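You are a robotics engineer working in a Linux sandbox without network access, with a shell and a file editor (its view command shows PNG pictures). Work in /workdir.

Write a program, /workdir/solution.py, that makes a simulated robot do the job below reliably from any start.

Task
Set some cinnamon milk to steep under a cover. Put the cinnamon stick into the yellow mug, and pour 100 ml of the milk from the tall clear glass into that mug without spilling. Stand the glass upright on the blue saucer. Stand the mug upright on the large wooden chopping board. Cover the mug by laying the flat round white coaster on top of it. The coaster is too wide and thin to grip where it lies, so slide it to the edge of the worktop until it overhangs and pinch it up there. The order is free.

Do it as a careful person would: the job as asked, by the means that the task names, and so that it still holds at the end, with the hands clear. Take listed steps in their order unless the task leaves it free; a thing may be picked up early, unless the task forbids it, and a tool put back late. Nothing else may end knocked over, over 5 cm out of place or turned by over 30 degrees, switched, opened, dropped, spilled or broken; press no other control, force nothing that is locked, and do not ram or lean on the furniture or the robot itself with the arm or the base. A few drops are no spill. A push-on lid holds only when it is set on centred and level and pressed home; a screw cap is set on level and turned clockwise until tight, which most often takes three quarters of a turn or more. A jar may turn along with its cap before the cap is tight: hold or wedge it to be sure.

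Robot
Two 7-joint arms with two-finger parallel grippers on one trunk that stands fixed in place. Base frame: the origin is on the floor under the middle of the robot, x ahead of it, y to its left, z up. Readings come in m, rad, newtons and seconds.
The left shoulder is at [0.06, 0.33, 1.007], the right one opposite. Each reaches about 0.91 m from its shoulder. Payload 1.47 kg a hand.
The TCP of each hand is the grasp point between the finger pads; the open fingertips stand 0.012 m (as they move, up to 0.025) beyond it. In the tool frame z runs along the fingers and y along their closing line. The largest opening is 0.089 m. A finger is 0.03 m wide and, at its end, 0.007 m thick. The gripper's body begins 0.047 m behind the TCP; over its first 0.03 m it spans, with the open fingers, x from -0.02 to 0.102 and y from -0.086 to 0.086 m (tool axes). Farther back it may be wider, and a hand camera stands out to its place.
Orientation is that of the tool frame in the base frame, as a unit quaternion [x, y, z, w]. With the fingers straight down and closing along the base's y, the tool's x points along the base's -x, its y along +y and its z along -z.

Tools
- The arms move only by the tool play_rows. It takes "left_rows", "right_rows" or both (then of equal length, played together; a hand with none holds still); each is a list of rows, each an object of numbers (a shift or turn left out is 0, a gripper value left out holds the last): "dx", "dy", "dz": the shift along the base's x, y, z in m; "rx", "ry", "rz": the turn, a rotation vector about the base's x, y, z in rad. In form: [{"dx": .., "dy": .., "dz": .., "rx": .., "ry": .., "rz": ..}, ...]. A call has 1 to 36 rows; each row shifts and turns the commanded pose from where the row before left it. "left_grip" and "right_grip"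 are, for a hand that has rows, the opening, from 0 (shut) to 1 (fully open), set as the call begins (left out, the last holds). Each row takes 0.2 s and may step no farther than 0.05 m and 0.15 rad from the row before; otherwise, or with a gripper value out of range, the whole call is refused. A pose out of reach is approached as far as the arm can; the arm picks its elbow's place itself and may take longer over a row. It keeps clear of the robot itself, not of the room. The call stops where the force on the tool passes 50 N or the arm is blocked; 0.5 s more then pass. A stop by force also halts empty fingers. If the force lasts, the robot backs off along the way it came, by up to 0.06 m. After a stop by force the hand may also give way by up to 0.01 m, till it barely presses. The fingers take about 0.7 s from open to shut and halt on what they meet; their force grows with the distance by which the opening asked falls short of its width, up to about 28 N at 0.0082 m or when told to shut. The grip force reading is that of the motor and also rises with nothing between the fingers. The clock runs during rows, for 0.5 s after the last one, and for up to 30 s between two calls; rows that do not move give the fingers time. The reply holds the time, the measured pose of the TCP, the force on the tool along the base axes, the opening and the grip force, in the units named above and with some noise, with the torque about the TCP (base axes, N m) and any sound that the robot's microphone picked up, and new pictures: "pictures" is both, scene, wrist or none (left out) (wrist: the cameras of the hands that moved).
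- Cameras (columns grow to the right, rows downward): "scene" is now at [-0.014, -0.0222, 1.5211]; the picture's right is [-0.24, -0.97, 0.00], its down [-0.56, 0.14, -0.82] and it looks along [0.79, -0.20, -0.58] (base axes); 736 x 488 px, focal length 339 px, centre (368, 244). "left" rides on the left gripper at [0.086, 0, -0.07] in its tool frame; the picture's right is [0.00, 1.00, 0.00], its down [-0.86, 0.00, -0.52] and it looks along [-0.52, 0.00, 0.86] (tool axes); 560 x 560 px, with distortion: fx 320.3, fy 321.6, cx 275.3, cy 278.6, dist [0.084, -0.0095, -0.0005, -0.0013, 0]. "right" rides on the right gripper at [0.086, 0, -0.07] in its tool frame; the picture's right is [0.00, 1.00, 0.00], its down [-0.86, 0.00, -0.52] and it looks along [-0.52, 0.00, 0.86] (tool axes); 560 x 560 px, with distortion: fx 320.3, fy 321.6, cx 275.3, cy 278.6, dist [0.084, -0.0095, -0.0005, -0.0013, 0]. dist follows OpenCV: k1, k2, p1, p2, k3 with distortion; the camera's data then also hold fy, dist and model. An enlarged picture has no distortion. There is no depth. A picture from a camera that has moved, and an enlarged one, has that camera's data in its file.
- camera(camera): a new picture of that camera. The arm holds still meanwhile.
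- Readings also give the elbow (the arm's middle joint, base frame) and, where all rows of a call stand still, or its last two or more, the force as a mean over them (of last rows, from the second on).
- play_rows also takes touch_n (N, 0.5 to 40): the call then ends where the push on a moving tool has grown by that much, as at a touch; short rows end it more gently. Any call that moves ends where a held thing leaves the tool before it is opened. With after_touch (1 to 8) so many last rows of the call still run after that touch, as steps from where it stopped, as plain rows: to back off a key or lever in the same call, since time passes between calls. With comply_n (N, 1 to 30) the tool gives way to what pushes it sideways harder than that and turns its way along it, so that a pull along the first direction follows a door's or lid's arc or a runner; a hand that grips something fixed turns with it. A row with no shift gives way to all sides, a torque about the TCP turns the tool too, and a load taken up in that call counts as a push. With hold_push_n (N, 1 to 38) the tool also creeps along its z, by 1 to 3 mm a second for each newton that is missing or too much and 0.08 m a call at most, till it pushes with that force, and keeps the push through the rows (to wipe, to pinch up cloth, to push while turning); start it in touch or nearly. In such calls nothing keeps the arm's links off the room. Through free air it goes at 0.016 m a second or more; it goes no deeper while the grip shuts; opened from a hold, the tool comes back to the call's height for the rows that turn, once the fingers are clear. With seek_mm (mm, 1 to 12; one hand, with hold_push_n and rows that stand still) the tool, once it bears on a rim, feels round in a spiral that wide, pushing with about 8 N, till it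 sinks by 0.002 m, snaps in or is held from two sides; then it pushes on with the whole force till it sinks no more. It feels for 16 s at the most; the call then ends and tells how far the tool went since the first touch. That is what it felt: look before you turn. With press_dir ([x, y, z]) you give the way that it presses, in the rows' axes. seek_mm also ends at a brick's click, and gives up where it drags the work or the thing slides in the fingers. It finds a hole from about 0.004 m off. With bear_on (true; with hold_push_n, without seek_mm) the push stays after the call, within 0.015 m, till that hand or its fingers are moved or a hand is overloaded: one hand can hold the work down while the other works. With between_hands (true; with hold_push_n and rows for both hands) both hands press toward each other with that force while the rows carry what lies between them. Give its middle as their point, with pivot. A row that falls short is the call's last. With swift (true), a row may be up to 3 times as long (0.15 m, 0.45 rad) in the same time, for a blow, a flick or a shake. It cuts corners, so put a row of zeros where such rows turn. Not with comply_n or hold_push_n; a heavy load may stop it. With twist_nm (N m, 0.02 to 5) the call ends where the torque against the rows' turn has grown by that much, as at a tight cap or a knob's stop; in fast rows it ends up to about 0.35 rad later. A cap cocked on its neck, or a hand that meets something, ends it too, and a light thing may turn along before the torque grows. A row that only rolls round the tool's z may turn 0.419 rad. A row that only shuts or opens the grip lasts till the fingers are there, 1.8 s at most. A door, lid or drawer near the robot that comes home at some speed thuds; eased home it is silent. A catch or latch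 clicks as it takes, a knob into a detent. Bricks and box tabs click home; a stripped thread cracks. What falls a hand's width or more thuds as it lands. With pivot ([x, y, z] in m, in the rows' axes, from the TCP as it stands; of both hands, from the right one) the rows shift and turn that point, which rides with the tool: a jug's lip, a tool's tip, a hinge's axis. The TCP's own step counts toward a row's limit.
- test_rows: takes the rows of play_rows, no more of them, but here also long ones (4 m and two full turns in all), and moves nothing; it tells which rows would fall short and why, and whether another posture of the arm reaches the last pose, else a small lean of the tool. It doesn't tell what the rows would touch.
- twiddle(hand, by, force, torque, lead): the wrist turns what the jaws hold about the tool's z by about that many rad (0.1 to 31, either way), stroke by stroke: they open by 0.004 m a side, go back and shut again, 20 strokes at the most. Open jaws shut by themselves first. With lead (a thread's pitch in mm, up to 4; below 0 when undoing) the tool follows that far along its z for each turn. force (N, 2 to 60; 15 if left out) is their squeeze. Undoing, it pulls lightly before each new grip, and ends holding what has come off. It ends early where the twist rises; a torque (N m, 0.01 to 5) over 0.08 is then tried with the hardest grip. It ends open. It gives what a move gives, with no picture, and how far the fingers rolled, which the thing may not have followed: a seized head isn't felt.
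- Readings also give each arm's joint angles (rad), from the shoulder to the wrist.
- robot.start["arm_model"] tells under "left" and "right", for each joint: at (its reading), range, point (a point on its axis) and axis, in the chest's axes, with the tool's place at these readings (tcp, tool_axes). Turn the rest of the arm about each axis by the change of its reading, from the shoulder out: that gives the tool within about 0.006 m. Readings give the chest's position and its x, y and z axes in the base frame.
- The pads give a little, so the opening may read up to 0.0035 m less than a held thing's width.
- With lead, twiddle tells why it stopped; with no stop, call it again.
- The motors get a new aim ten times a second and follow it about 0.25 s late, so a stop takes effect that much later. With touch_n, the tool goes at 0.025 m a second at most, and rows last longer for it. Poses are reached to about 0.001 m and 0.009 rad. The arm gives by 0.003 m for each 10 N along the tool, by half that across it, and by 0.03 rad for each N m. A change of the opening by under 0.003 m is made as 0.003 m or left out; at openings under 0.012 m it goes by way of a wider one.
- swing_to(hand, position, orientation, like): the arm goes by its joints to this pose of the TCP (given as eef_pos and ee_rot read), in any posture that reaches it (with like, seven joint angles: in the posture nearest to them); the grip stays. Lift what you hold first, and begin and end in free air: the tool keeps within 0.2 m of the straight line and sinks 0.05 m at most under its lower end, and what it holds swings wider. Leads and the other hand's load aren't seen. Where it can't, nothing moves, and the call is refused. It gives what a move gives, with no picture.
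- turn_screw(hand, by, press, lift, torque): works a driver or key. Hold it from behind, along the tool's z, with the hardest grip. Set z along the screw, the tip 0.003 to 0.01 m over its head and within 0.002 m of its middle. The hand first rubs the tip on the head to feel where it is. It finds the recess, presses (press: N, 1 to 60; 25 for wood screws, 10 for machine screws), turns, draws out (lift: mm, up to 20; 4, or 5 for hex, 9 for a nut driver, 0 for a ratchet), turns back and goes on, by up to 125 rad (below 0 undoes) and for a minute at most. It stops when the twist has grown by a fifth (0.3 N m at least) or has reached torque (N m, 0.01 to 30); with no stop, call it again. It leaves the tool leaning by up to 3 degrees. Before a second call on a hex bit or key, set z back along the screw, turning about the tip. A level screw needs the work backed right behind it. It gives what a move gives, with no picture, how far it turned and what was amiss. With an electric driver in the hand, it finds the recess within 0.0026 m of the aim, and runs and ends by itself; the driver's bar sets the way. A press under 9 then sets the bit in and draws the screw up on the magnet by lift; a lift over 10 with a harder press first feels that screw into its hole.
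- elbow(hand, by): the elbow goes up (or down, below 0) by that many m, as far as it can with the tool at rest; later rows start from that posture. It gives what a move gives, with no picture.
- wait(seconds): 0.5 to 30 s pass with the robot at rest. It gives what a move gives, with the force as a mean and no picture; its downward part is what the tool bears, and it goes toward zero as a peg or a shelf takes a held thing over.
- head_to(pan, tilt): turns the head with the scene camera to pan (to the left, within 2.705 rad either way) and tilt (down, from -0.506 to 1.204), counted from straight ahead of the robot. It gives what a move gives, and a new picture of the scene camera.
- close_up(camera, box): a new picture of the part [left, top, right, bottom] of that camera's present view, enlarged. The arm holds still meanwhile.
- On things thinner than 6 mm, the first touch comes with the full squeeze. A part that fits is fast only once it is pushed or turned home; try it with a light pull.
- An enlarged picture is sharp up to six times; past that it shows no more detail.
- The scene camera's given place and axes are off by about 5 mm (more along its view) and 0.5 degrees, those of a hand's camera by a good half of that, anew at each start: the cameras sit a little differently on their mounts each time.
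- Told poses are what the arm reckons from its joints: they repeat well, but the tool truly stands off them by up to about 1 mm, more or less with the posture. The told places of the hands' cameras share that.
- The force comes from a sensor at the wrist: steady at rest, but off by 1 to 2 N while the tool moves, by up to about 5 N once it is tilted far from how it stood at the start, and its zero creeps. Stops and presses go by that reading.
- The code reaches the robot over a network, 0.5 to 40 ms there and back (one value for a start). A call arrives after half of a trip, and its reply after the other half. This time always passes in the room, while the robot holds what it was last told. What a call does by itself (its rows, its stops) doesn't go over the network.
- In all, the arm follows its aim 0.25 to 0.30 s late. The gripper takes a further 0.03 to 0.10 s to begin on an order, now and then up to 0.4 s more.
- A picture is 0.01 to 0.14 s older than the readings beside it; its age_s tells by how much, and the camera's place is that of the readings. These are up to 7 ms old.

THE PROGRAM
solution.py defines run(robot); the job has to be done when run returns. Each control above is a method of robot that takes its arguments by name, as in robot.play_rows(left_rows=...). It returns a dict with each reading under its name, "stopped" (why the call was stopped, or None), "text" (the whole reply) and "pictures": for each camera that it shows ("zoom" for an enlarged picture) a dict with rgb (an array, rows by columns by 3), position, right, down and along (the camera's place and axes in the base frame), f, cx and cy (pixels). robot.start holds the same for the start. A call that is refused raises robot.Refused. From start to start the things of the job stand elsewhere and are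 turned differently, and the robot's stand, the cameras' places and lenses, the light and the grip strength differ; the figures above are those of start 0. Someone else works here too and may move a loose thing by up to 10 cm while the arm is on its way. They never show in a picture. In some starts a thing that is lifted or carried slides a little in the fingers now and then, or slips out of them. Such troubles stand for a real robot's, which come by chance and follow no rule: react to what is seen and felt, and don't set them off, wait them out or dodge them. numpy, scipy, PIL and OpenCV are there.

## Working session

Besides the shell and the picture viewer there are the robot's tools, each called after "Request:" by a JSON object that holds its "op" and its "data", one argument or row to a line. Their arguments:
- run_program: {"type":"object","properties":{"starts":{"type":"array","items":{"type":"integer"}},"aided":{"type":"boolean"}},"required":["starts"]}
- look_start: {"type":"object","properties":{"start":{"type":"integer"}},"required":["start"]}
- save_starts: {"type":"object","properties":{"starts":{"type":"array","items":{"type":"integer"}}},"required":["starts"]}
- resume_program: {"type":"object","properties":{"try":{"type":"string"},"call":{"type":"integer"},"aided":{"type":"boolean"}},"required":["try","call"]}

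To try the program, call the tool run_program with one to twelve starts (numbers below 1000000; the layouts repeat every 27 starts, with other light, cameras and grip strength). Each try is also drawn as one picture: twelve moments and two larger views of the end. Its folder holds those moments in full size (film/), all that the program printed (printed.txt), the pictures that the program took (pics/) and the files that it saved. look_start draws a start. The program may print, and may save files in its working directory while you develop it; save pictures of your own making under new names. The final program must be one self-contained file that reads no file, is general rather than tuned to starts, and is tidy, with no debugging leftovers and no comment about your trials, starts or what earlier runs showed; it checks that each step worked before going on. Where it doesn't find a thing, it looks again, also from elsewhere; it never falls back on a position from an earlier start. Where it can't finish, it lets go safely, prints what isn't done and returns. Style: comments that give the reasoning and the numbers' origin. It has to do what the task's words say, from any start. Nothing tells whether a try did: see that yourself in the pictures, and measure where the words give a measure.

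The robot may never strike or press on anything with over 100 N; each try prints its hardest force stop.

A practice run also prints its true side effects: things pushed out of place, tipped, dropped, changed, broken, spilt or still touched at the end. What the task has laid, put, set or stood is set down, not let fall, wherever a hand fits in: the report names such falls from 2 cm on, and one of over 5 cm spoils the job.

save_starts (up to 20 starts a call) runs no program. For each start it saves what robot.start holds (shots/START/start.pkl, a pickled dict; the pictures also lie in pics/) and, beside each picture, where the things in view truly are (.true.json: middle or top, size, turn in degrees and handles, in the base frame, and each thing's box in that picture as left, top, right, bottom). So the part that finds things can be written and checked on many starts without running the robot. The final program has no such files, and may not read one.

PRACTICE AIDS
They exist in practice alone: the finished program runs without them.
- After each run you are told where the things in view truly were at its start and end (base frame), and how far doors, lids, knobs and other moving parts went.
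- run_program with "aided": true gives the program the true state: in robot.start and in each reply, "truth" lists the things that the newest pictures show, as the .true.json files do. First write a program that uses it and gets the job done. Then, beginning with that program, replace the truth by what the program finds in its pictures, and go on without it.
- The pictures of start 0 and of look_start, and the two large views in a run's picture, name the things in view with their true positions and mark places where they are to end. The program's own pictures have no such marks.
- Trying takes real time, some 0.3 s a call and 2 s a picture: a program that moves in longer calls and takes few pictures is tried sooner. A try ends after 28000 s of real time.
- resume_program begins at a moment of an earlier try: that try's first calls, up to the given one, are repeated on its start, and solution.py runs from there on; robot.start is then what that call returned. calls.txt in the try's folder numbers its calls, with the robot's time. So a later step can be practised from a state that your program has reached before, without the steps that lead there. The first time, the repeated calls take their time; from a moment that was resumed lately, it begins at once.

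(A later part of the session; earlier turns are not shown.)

Request:
{"op": "run_program", "data": {
  "starts": [1072,1073,1074,1075,1076,1077,1078,1079,1080,1081,1082,1083]
}}

```text
start 1072: the program ran to its end; ended at 526 s after 258 calls; force stops 0; side effects: none; picture: runs/061_start1072/film.png
truly, at the start (base frame, m): cinnamon stick middle [0.677, 0.446, 0.915], turned -91.0 degrees; yellow mug middle [0.726, 0.274, 0.956], turned -103.0 degrees; tall glass middle [0.617, 0.465, 0.98], turned -113.0 degrees; saucer middle [0.614, 0.627, 0.919], turned -109.0 degrees; large chopping board top [0.715, -0.035, 0.928], turned 0.0 degrees; coaster middle [0.553, 0.232, 0.913], turned -152.0 degrees
truly, at the end (base frame, m): yellow mug middle [0.596, 0.015, 0.974], turned 176.0 degrees; tall glass middle [0.615, 0.626, 0.986], turned -137.0 degrees; saucer middle [0.614, 0.627, 0.919], turned -109.0 degrees; coaster middle [0.613, 0.016, 1.024], turned 139.0 degrees
truly, parts that move: island top drawer slides from 0 (shut) to 430 (open) mm: 0 at the start, 0 to 0 on the way, 0 at the end; island cupboard door turns from 0 (shut) to 105 (open) degrees: 0 at the start, 0 to 0 on the way, 0 at the end
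Done: 95 ml of milk steep under the coaster.

start 1073: the program ran to its end; ended at 581 s after 293 calls; force stops 0; side effects: none; picture: runs/061_start1073/film.png
truly, at the start (base frame, m): cinnamon stick middle [0.56, 0.326, 0.915], turned -172.0 degrees; yellow mug middle [0.779, 0.2, 0.956], turned 0.0 degrees; tall glass middle [0.696, 0.549, 0.98], turned -180.0 degrees; saucer middle [0.555, 0.484, 0.919], turned -51.0 degrees; large chopping board top [0.715, -0.085, 0.928], turned 0.0 degrees; coaster middle [0.613, 0.187, 0.913], turned -144.0 degrees
truly, at the end (base frame, m): yellow mug middle [0.636, -0.037, 0.974], turned -19.0 degrees; tall glass middle [0.555, 0.484, 0.986], turned 98.0 degrees; saucer middle [0.555, 0.484, 0.919], turned -51.0 degrees; large chopping board top [0.715, -0.085, 0.928], turned 0.0 degrees; coaster middle [0.618, -0.03, 1.024], turned -155.0 degrees
truly, parts that move: island top drawer slides from 0 (shut) to 430 (open) mm: 0 at the start, 0 to 0 on the way, 0 at the end; island cupboard door turns from 0 (shut) to 105 (open) degrees: 0 at the start, 0 to 0 on the way, 0 at the end
Trouble: the glass has slid in the fingers.
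Done: 106 ml of milk steep under the coaster.

start 1074: the program ran to its end; ended at 458 s after 206 calls; force stops 0; side effects: none; picture: runs/061_start1074/film.png
truly, at the start (base frame, m): cinnamon stick middle [0.535, -0.081, 0.915], turned -32.0 degrees; yellow mug middle [0.779, -0.3, 0.956], turned 0.0 degrees; tall glass middle [0.631, -0.097, 0.98], turned -19.0 degrees; saucer middle [0.701, 0.116, 0.919], turned 94.0 degrees; coaster middle [0.601, -0.281, 0.913], turned -120.0 degrees
truly, at the end (base frame, m): cinnamon stick middle [0.668, -0.575, 0.974], turned -172.0 degrees; yellow mug middle [0.669, -0.579, 0.974], turned 0.0 degrees; tall glass middle [0.702, 0.113, 0.986], turned -13.0 degrees; saucer middle [0.701, 0.116, 0.919], turned 94.0 degrees; large chopping board top [0.715, -0.585, 0.928], turned 0.0 degrees; coaster middle [0.651, -0.574, 1.024], turned -172.0 degrees
truly, parts that move: island top drawer slides from 0 (shut) to 430 (open) mm: 0 at the start, 0 to 0 on the way, 0 at the end
Done: 102 ml of milk steep under the coaster.

start 1075: the program ran to its end; ended at 384 s after 191 calls; force stops 0; side effects: none; picture: runs/061_start1075/film.png
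truly, at the start (base frame, m): cinnamon stick middle [0.507, 0.486, 0.915], turned -163.0 degrees; yellow mug middle [0.779, 0.25, 0.956], turned 0.0 degrees; tall glass middle [0.661, 0.624, 0.98], turned -150.0 degrees; saucer middle [0.675, 0.48, 0.919], turned -156.0 degrees; large chopping board top [0.715, -0.035, 0.928], turned 0.0 degrees; coaster middle [0.566, 0.226, 0.913], turned -71.0 degrees
truly, at the end (base frame, m): yellow mug middle [0.63, 0.01, 0.974], turned -35.0 degrees; tall glass middle [0.673, 0.483, 0.986], turned 156.0 degrees; saucer middle [0.675, 0.48, 0.919], turned -156.0 degrees; coaster middle [0.613, 0.025, 1.024], turned -89.0 degrees
truly, parts that move: island top drawer slides from 0 (shut) to 430 (open) mm: 0 at the start, 0 to 0 on the way, 0 at the end; island cupboard door turns from 0 (shut) to 105 (open) degrees: 0 at the start, 0 to 0 on the way, 0 at the end
Done: 96 ml of milk steep under the coaster.

start 1076: the program ran to its end; ended at 813 s after 397 calls; force stops 0; side effects: none; picture: runs/061_start1076/film.png
truly, at the start (base frame, m): cinnamon stick middle [0.662, -0.195, 0.915], turned 4.0 degrees; yellow mug middle [0.779, -0.3, 0.956], turned 0.0 degrees; tall glass middle [0.565, 0.0, 0.98], turned 101.0 degrees; saucer middle [0.631, 0.138, 0.919], turned -149.0 degrees; coaster middle [0.526, -0.297, 0.913], turned -174.0 degrees
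truly, at the end (base frame, m): yellow mug middle [0.67, -0.592, 0.974], turned -38.0 degrees; tall glass middle [0.629, 0.14, 0.986], turned 146.0 degrees; saucer middle [0.631, 0.138, 0.919], turned -149.0 degrees; coaster middle [0.653, -0.578, 1.024], turned 154.0 degrees
truly, parts that move: island top drawer slides from 0 (shut) to 430 (open) mm: 0 at the start, 0 to 0 on the way, 0 at the end
Trouble: the jaws shut to 0.000 m, which is not the stick.
Trouble: the glass has slid in the fingers.
Trouble: the glass has slid in the fingers.
Trouble: the glass has slid in the fingers.
Done: 99 ml of milk steep under the coaster.

start 1077: the program ran to its end; ended at 393 s after 200 calls; force stops 0; side effects: none; picture: runs/061_start1077/film.png
truly, at the start (base frame, m): cinnamon stick middle [0.566, 0.253, 0.915], turned 2.0 degrees; yellow mug middle [0.711, 0.154, 0.956], turned 88.0 degrees; tall glass middle [0.733, 0.456, 0.98], turned 118.0 degrees; saucer middle [0.557, 0.421, 0.919], turned -131.0 degrees; large chopping board top [0.715, -0.135, 0.928], turned 0.0 degrees; coaster middle [0.557, 0.139, 0.913], turned -10.0 degrees; large chopping board middle [0.715, -0.135, 0.919], turned 0.0 degrees
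truly, at the end (base frame, m): yellow mug middle [0.621, -0.064, 0.974], turned 53.0 degrees; tall glass middle [0.557, 0.422, 0.986], turned 95.0 degrees; saucer middle [0.557, 0.421, 0.919], turned -131.0 degrees; large chopping board top [0.715, -0.135, 0.928], turned 0.0 degrees; coaster middle [0.607, -0.077, 1.024], turned -18.0 degrees
truly, parts that move: island top drawer slides from 0 (shut) to 430 (open) mm: 0 at the start, 0 to 0 on the way, 0 at the end; island cupboard door turns from 0 (shut) to 105 (open) degrees: 0 at the start, 0 to 0 on the way, 0 at the end
Done: 95 ml of milk steep under the coaster.

start 1078: the program ran to its end; ended at 350 s after 171 calls; force stops 0; side effects: none; picture: runs/061_start1078/film.png
truly, at the start (base frame, m): cinnamon stick middle [0.609, 0.313, 0.915], turned 140.0 degrees; yellow mug middle [0.779, 0.2, 0.956], turned 0.0 degrees; tall glass middle [0.718, 0.375, 0.98], turned -117.0 degrees; saucer middle [0.642, 0.522, 0.919], turned 117.0 degrees; large chopping board top [0.715, -0.085, 0.928], turned 0.0 degrees; coaster middle [0.545, 0.197, 0.913], turned 90.0 degrees
truly, at the end (base frame, m): yellow mug middle [0.636, -0.034, 0.974], turned -2.0 degrees; tall glass middle [0.642, 0.523, 0.986], turned -164.0 degrees; saucer middle [0.642, 0.522, 0.919], turned 117.0 degrees; coaster middle [0.616, -0.032, 1.024], turned 69.0 degrees
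truly, parts that move: island top drawer slides from 0 (shut) to 430 (open) mm: 0 at the start, 0 to 0 on the way, 0 at the end; island cupboard door turns from 0 (shut) to 105 (open) degrees: 0 at the start, 0 to 0 on the way, 0 at the end
Done: 100 ml of milk steep under the coaster.

start 1079: the program ran to its end; ended at 614 s after 315 calls; force stops 0; side effects: none; picture: runs/061_start1079/film.png
truly, at the start (base frame, m): cinnamon stick middle [0.488, 0.246, 0.915], turned 21.0 degrees; yellow mug middle [0.708, 0.327, 0.956], turned -45.0 degrees; tall glass middle [0.557, 0.672, 0.98], turned 44.0 degrees; saucer middle [0.431, 0.361, 0.919], turned -47.0 degrees; large chopping board top [0.919, 0.092, 0.928], turned 45.0 degrees; coaster middle [0.618, 0.174, 0.913], turned -16.0 degrees
truly, at the end (base frame, m): yellow mug middle [0.831, 0.039, 0.974], turned -44.0 degrees; tall glass middle [0.428, 0.361, 0.986], turned -13.0 degrees; saucer middle [0.431, 0.361, 0.919], turned -47.0 degrees; coaster middle [0.818, 0.055, 1.024], turned -63.0 degrees
truly, parts that move: island top drawer slides from 0 (shut) to 430 (open) mm: 0 at the start, 0 to 0 on the way, 0 at the end; island cupboard door turns from 0 (shut) to 105 (open) degrees: 0 at the start, 0 to 0 on the way, 0 at the end
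Trouble: the mug has slid in the fingers.
Trouble: the glass has slid in the fingers.
Done: 101 ml of milk steep under the coaster.

start 1080: the program ran to its end; ended at 671 s after 359 calls; force stops 0; side effects: none; picture: runs/061_start1080/film.png
truly, at the start (base frame, m): cinnamon stick middle [0.726, -0.132, 0.915], turned 39.0 degrees; yellow mug middle [0.73, -0.339, 0.956], turned 99.0 degrees; tall glass middle [0.78, 0.113, 0.98], turned 17.0 degrees; saucer middle [0.555, 0.144, 0.919], turned -108.0 degrees; large chopping board top [0.715, -0.585, 0.928], turned 0.0 degrees; coaster middle [0.536, -0.153, 0.913], turned 73.0 degrees
truly, at the end (base frame, m): yellow mug middle [0.649, -0.561, 0.974], turned 101.0 degrees; tall glass middle [0.556, 0.146, 0.986], turned 31.0 degrees; saucer middle [0.555, 0.144, 0.919], turned -108.0 degrees; coaster middle [0.651, -0.577, 1.024], turned 71.0 degrees
truly, parts that move: island top drawer slides from 0 (shut) to 430 (open) mm: 0 at the start, 0 to 0 on the way, 0 at the end
Trouble: the glass has slid in the fingers.
Trouble: the glass has slid in the fingers.
Trouble: the glass has slid in the fingers.
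Trouble: the glass has slid in the fingers.
Done: 95 ml of milk steep under the coaster.

start 1081: the program ran to its end; ended at 350 s after 168 calls; force stops 0; side effects: none; picture: runs/061_start1081/film.png
truly, at the start (base frame, m): cinnamon stick middle [0.564, 0.344, 0.915], turned 24.0 degrees; yellow mug middle [0.732, 0.154, 0.956], turned 84.0 degrees; tall glass middle [0.712, 0.396, 0.98], turned 106.0 degrees; saucer middle [0.544, 0.568, 0.919], turned -177.0 degrees; large chopping board top [0.715, -0.085, 0.928], turned 0.0 degrees; coaster middle [0.59, 0.194, 0.913], turned -78.0 degrees; large chopping board middle [0.715, -0.085, 0.919], turned 0.0 degrees
truly, at the end (base frame, m): yellow mug middle [0.616, -0.014, 0.974], turned 85.0 degrees; tall glass middle [0.543, 0.569, 0.986], turned 57.0 degrees; saucer middle [0.544, 0.568, 0.919], turned -177.0 degrees; coaster middle [0.613, -0.03, 1.024], turned -92.0 degrees
truly, parts that move: island top drawer slides from 0 (shut) to 430 (open) mm: 0 at the start, 0 to 0 on the way, 0 at the end; island cupboard door turns from 0 (shut) to 105 (open) degrees: 0 at the start, 0 to 0 on the way, 0 at the end
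Done: 97 ml of milk steep under the coaster.

start 1082: the program ran to its end; ended at 362 s after 171 calls; force stops 0; side effects: none; picture: runs/061_start1082/film.png
truly, at the start (base frame, m): cinnamon stick middle [0.746, 0.281, 0.915], turned -75.0 degrees; yellow mug middle [0.779, 0.15, 0.956], turned 0.0 degrees; tall glass middle [0.697, 0.536, 0.98], turned 164.0 degrees; saucer middle [0.641, 0.365, 0.919], turned 89.0 degrees; large chopping board top [0.715, -0.135, 0.928], turned 0.0 degrees; coaster middle [0.602, 0.123, 0.913], turned 85.0 degrees; large chopping board middle [0.715, -0.135, 0.919], turned 0.0 degrees
truly, at the end (base frame, m): yellow mug middle [0.629, -0.083, 0.974], turned 1.0 degrees; tall glass middle [0.639, 0.364, 0.986], turned 99.0 degrees; saucer middle [0.641, 0.365, 0.919], turned 89.0 degrees; large chopping board top [0.715, -0.135, 0.928], turned 0.0 degrees; coaster middle [0.607, -0.081, 1.024], turned 80.0 degrees
truly, parts that move: island top drawer slides from 0 (shut) to 430 (open) mm: 0 at the start, 0 to 0 on the way, 0 at the end; island cupboard door turns from 0 (shut) to 105 (open) degrees: 0 at the start, 0 to 0 on the way, 0 at the end
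Done: 98 ml of milk steep under the coaster.

start 1083: the program ran to its end; ended at 353 s after 170 calls; force stops 0; side effects: none; picture: runs/061_start1083/film.png
truly, at the start (base frame, m): cinnamon stick middle [0.532, 0.188, 0.915], turned -111.0 degrees; yellow mug middle [0.779, 0.25, 0.956], turned 0.0 degrees; tall glass middle [0.713, 0.637, 0.98], turned -170.0 degrees; saucer middle [0.533, 0.497, 0.919], turned -92.0 degrees; large chopping board top [0.715, -0.035, 0.928], turned 0.0 degrees; coaster middle [0.638, 0.257, 0.913], turned 89.0 degrees
truly, at the end (base frame, m): yellow mug middle [0.632, 0.009, 0.974], turned -33.0 degrees; tall glass middle [0.532, 0.496, 0.986], turned 122.0 degrees; saucer middle [0.533, 0.497, 0.919], turned -91.0 degrees; coaster middle [0.616, 0.02, 1.024], turned 71.0 degrees
truly, parts that move: island cupboard door turns from 0 (shut) to 105 (open) degrees: 0 at the start, 0 to 0 on the way, 0 at the end; island top drawer slides from 0 (shut) to 430 (open) mm: 0 at the start, 0 to 0 on the way, 0 at the end
Done: 102 ml of milk steep under the coaster.
```

```bash
cd /workdir; cmp solution.py dev/solution_061_final.py && echo same; cat dev/t108.py; export OMP_NUM_THREADS=1; python dev/t108.py 061; for d in runs/061_*; do echo -n "$d pours: "; awk '$4=="wait"{ if ($2-p>3.5) c++ } {p=$2} END{print c+0}' $d/calls.txt; done
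```

```text
same
# for unaided runs: the last steep look into the mug, and the last frame of the film
exec(open('vis.py').read()); import json
ims=[];labs=[]
for d in sorted(glob.glob('/workdir/runs/'+sys.argv[1]+'_start*')):
    st=int(d.split('start')[1]); sc,T=true_scene(st); B=T['board']; got=None
    for f in sorted(glob.glob(d+'/pics/*_left.png')+glob.glob(d+'/pics/*_right.png'),key=lambda f:-int(os.path.basename(f).split('_')[0])):
        p=json.load(open(f[:-3]+'json')); p['rgb']=cv2.imread(f)[...,::-1]; v=View(p)
        patch=Patch(B.foot,B.yaw,(0.24,0.2),0.0015); place,s=peak(mug_match(v,patch,TOP+BOARD_HEIGHT),patch)
        c=at_height(place,TOP+0.11); way=c-v.position
        if s>0.55 and -way[2]/np.linalg.norm(way)>0.6:
            u=v.project(c[None])[0]; r=int(0.07*320/np.linalg.norm(way)); im=np.pad(p['rgb'],((200,200),(200,200),(0,0)))
            got=im[int(u[1])+200-r:int(u[1])+200+r,int(u[0])+200-r:int(u[0])+200+r]; break
    ims.append(got if got is not None else np.zeros((10,10,3))); labs.append('%d %s'%(st,os.path.basename(f)))
    last=cv2.imread(d+'/film.png')[690:950,150:620,::-1]; ims.append(cv2.resize(last,(330,190))); labs.append('')
sheet(ims,6,190,labels=labs)
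runs/061_start1072 pours: 2
runs/061_start1073 pours: 2
runs/061_start1074 pours: 2
runs/061_start1075 pours: 1
runs/061_start1076 pours: 2
runs/061_start1077 pours: 1
runs/061_start1078 pours: 1
runs/061_start1079 pours: 2
runs/061_start1080 pours: 1
runs/061_start1081 pours: 1
runs/061_start1082 pours: 1
runs/061_start1083 pours: 1Traceback (most recent call last):
  File "/workdir/dev/t108.py", line 2, in <module>
    exec(open('vis.py').read()); import json
         ~~~~^^^^^^^^^^
FileNotFoundError: [Errno 2] No such file or directory: 'vis.py'
```

```bash
cd /workdir/dev; export OMP_NUM_THREADS=1; python t108.py 061; ls -l /workdir/v/a.png; cd ..; cmp solution.py dev/solution_061_final.py && echo same
```

```text
-rw-r--r-- 1 agent agent 1737539 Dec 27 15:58 /workdir/v/a.png
same
```

View /workdir/v/a.png

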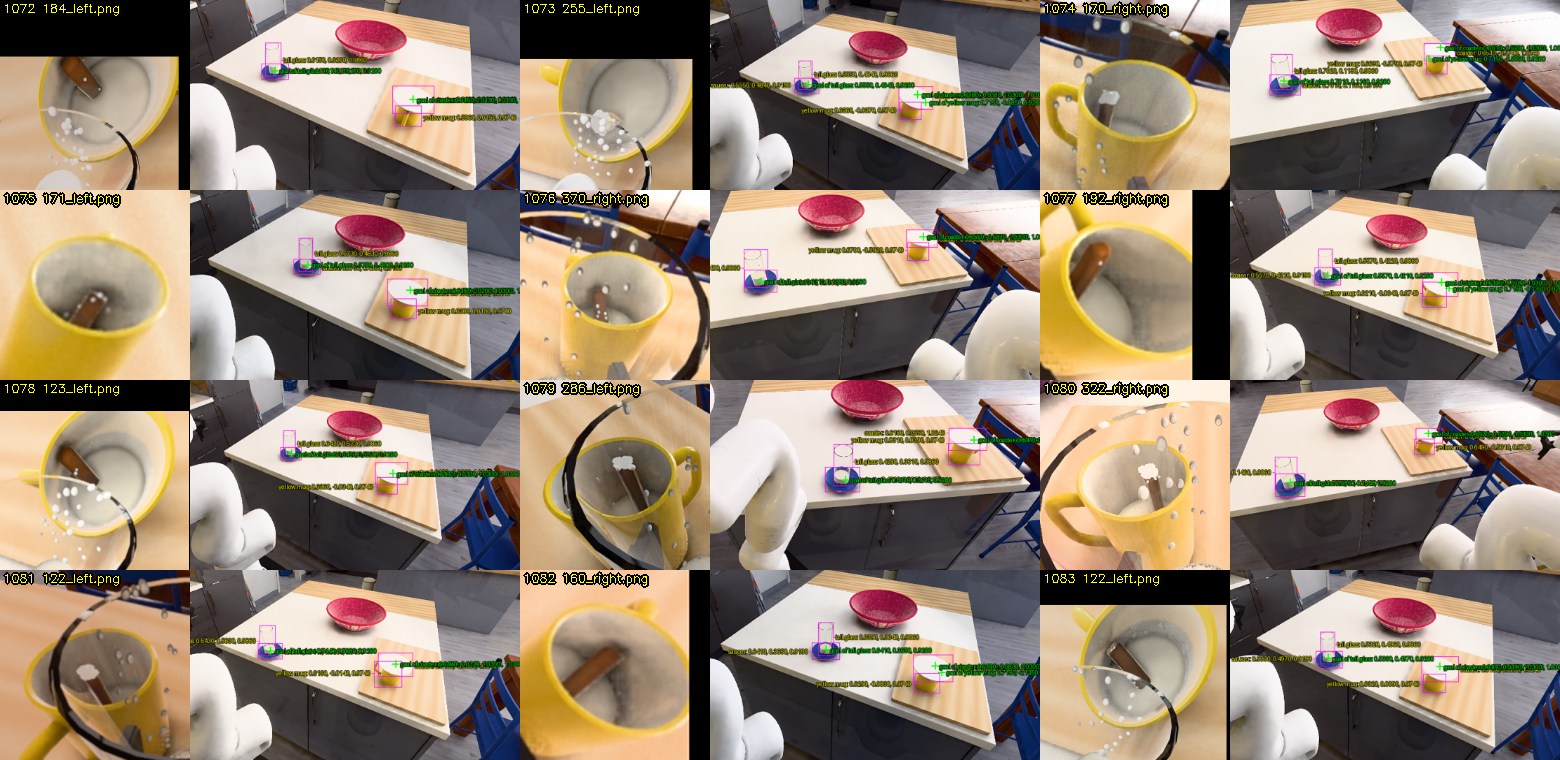

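```bash
cd /workdir; python - <<'E'
import glob,cv2,numpy as np,os
fs=sorted(glob.glob('runs/061_start1073/pics/*_left.png')+glob.glob('runs/061_start1073/pics/*_right.png'),key=lambda f:int(os.path.basename(f).split('_')[0]))
fs=fs[-20:]
ims=[]
for f in fs:
    im=cv2.resize(cv2.imread(f),(310,310)); cv2.putText(im,os.path.basename(f),(5,18),0,0.55,(0,0,255),2); ims.append(im)
cv2.imwrite('v/b.png',np.vstack([np.hstack(ims[i:i+5]) for i in range(0,20,5)]))
E
grep -nE "trace|open\(|pickle|truth|start [0-9]|trial[s ]" solution.py | head; grep -n "^import\|^from" solution.py
```

```text
1315:        trials = best + unit.reshape(-1, len(best)) * reaches
1316:        values = score(trials, 2 * reaches[0] / (count - 1))
1317:        best, reaches = trials[np.argmax(values)], reaches * 3 / (count - 1)
1408:    def rim(trials, size=radius):
1409:        tipping = np.swapaxes(turn(trials[..., 3:] * (0, 1, 0)), -1, -2)
1410:        return size * ring @ tipping + centre + trials[..., None, :3]
1419:    def score(trials, pitch):
1420:        pixels = view.project(rim(trials, radius + 0.001))
1477:    foot, share = snap(view, -view.rgb.mean(-1), lambda trial: trial + rim, foot, 20)
10:from collections import namedtuple
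11:from functools import partial
13:import cv2
14:import numpy as np
15:from scipy.optimize import least_squares
16:from scipy.spatial.transform import Rotation
```

View /workdir/v/b.png

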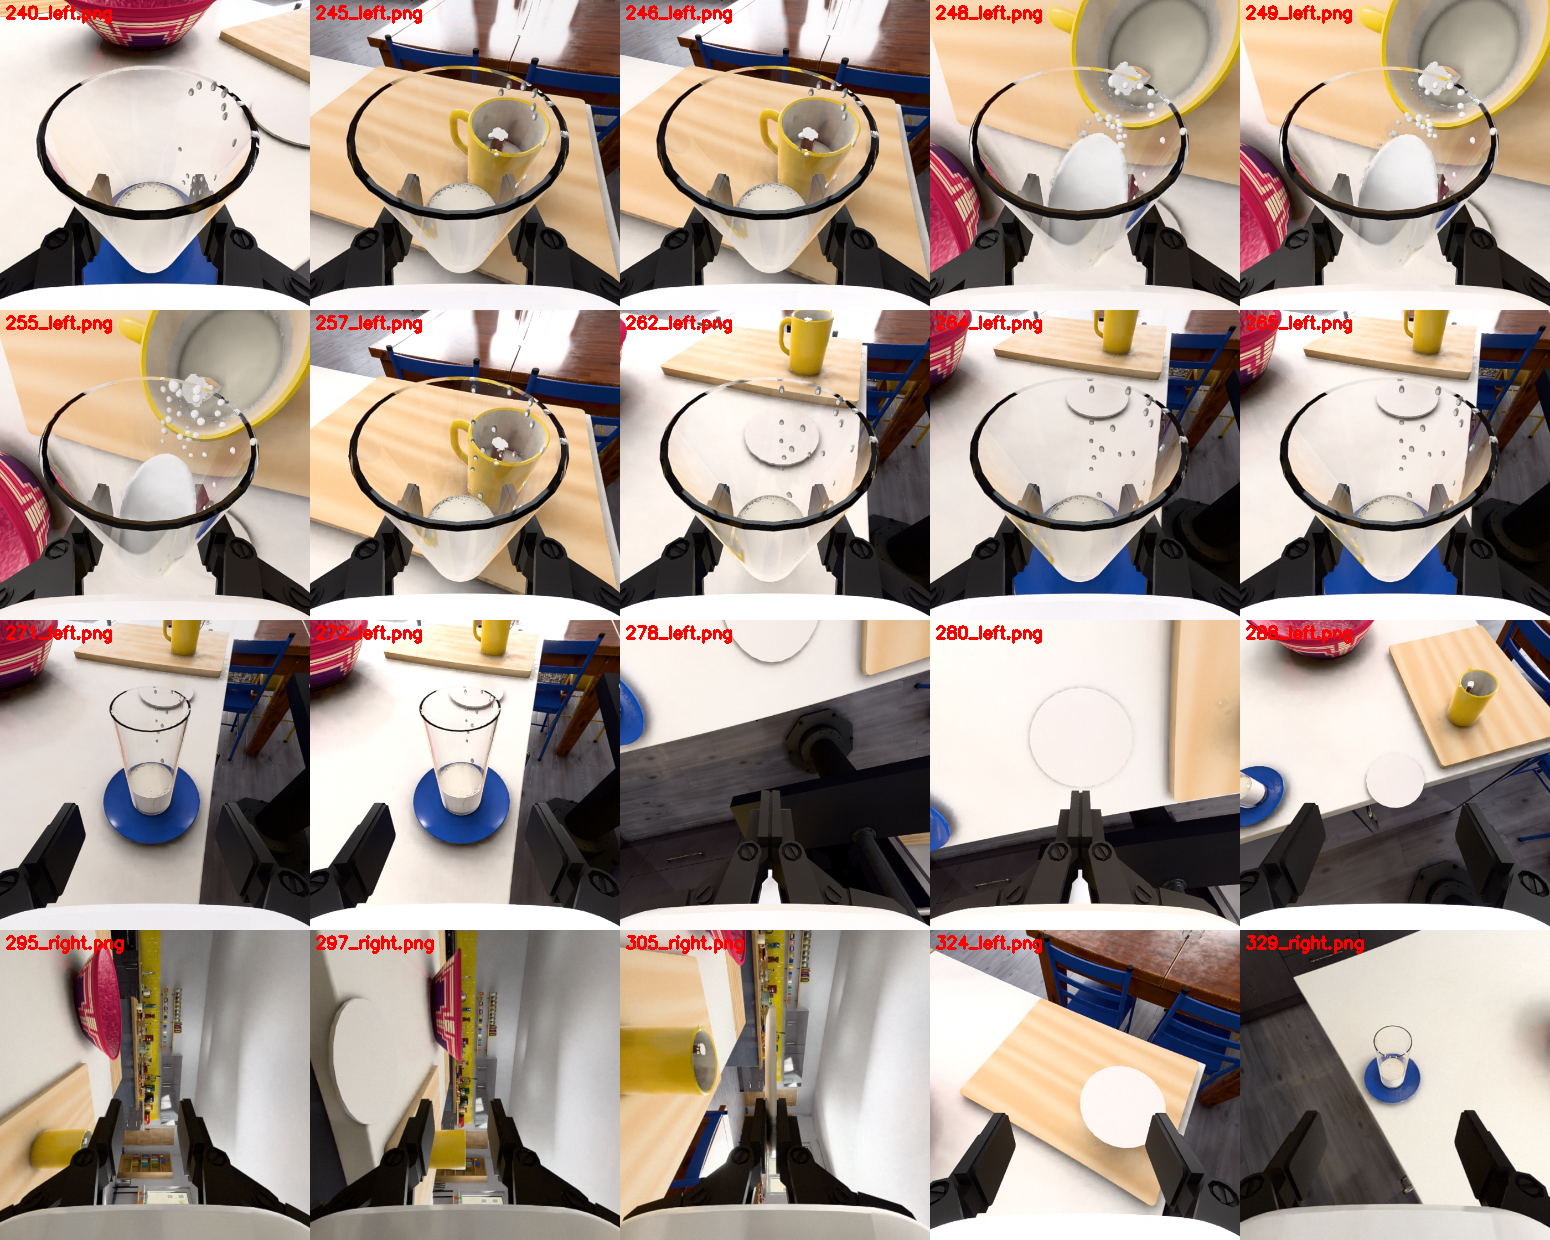

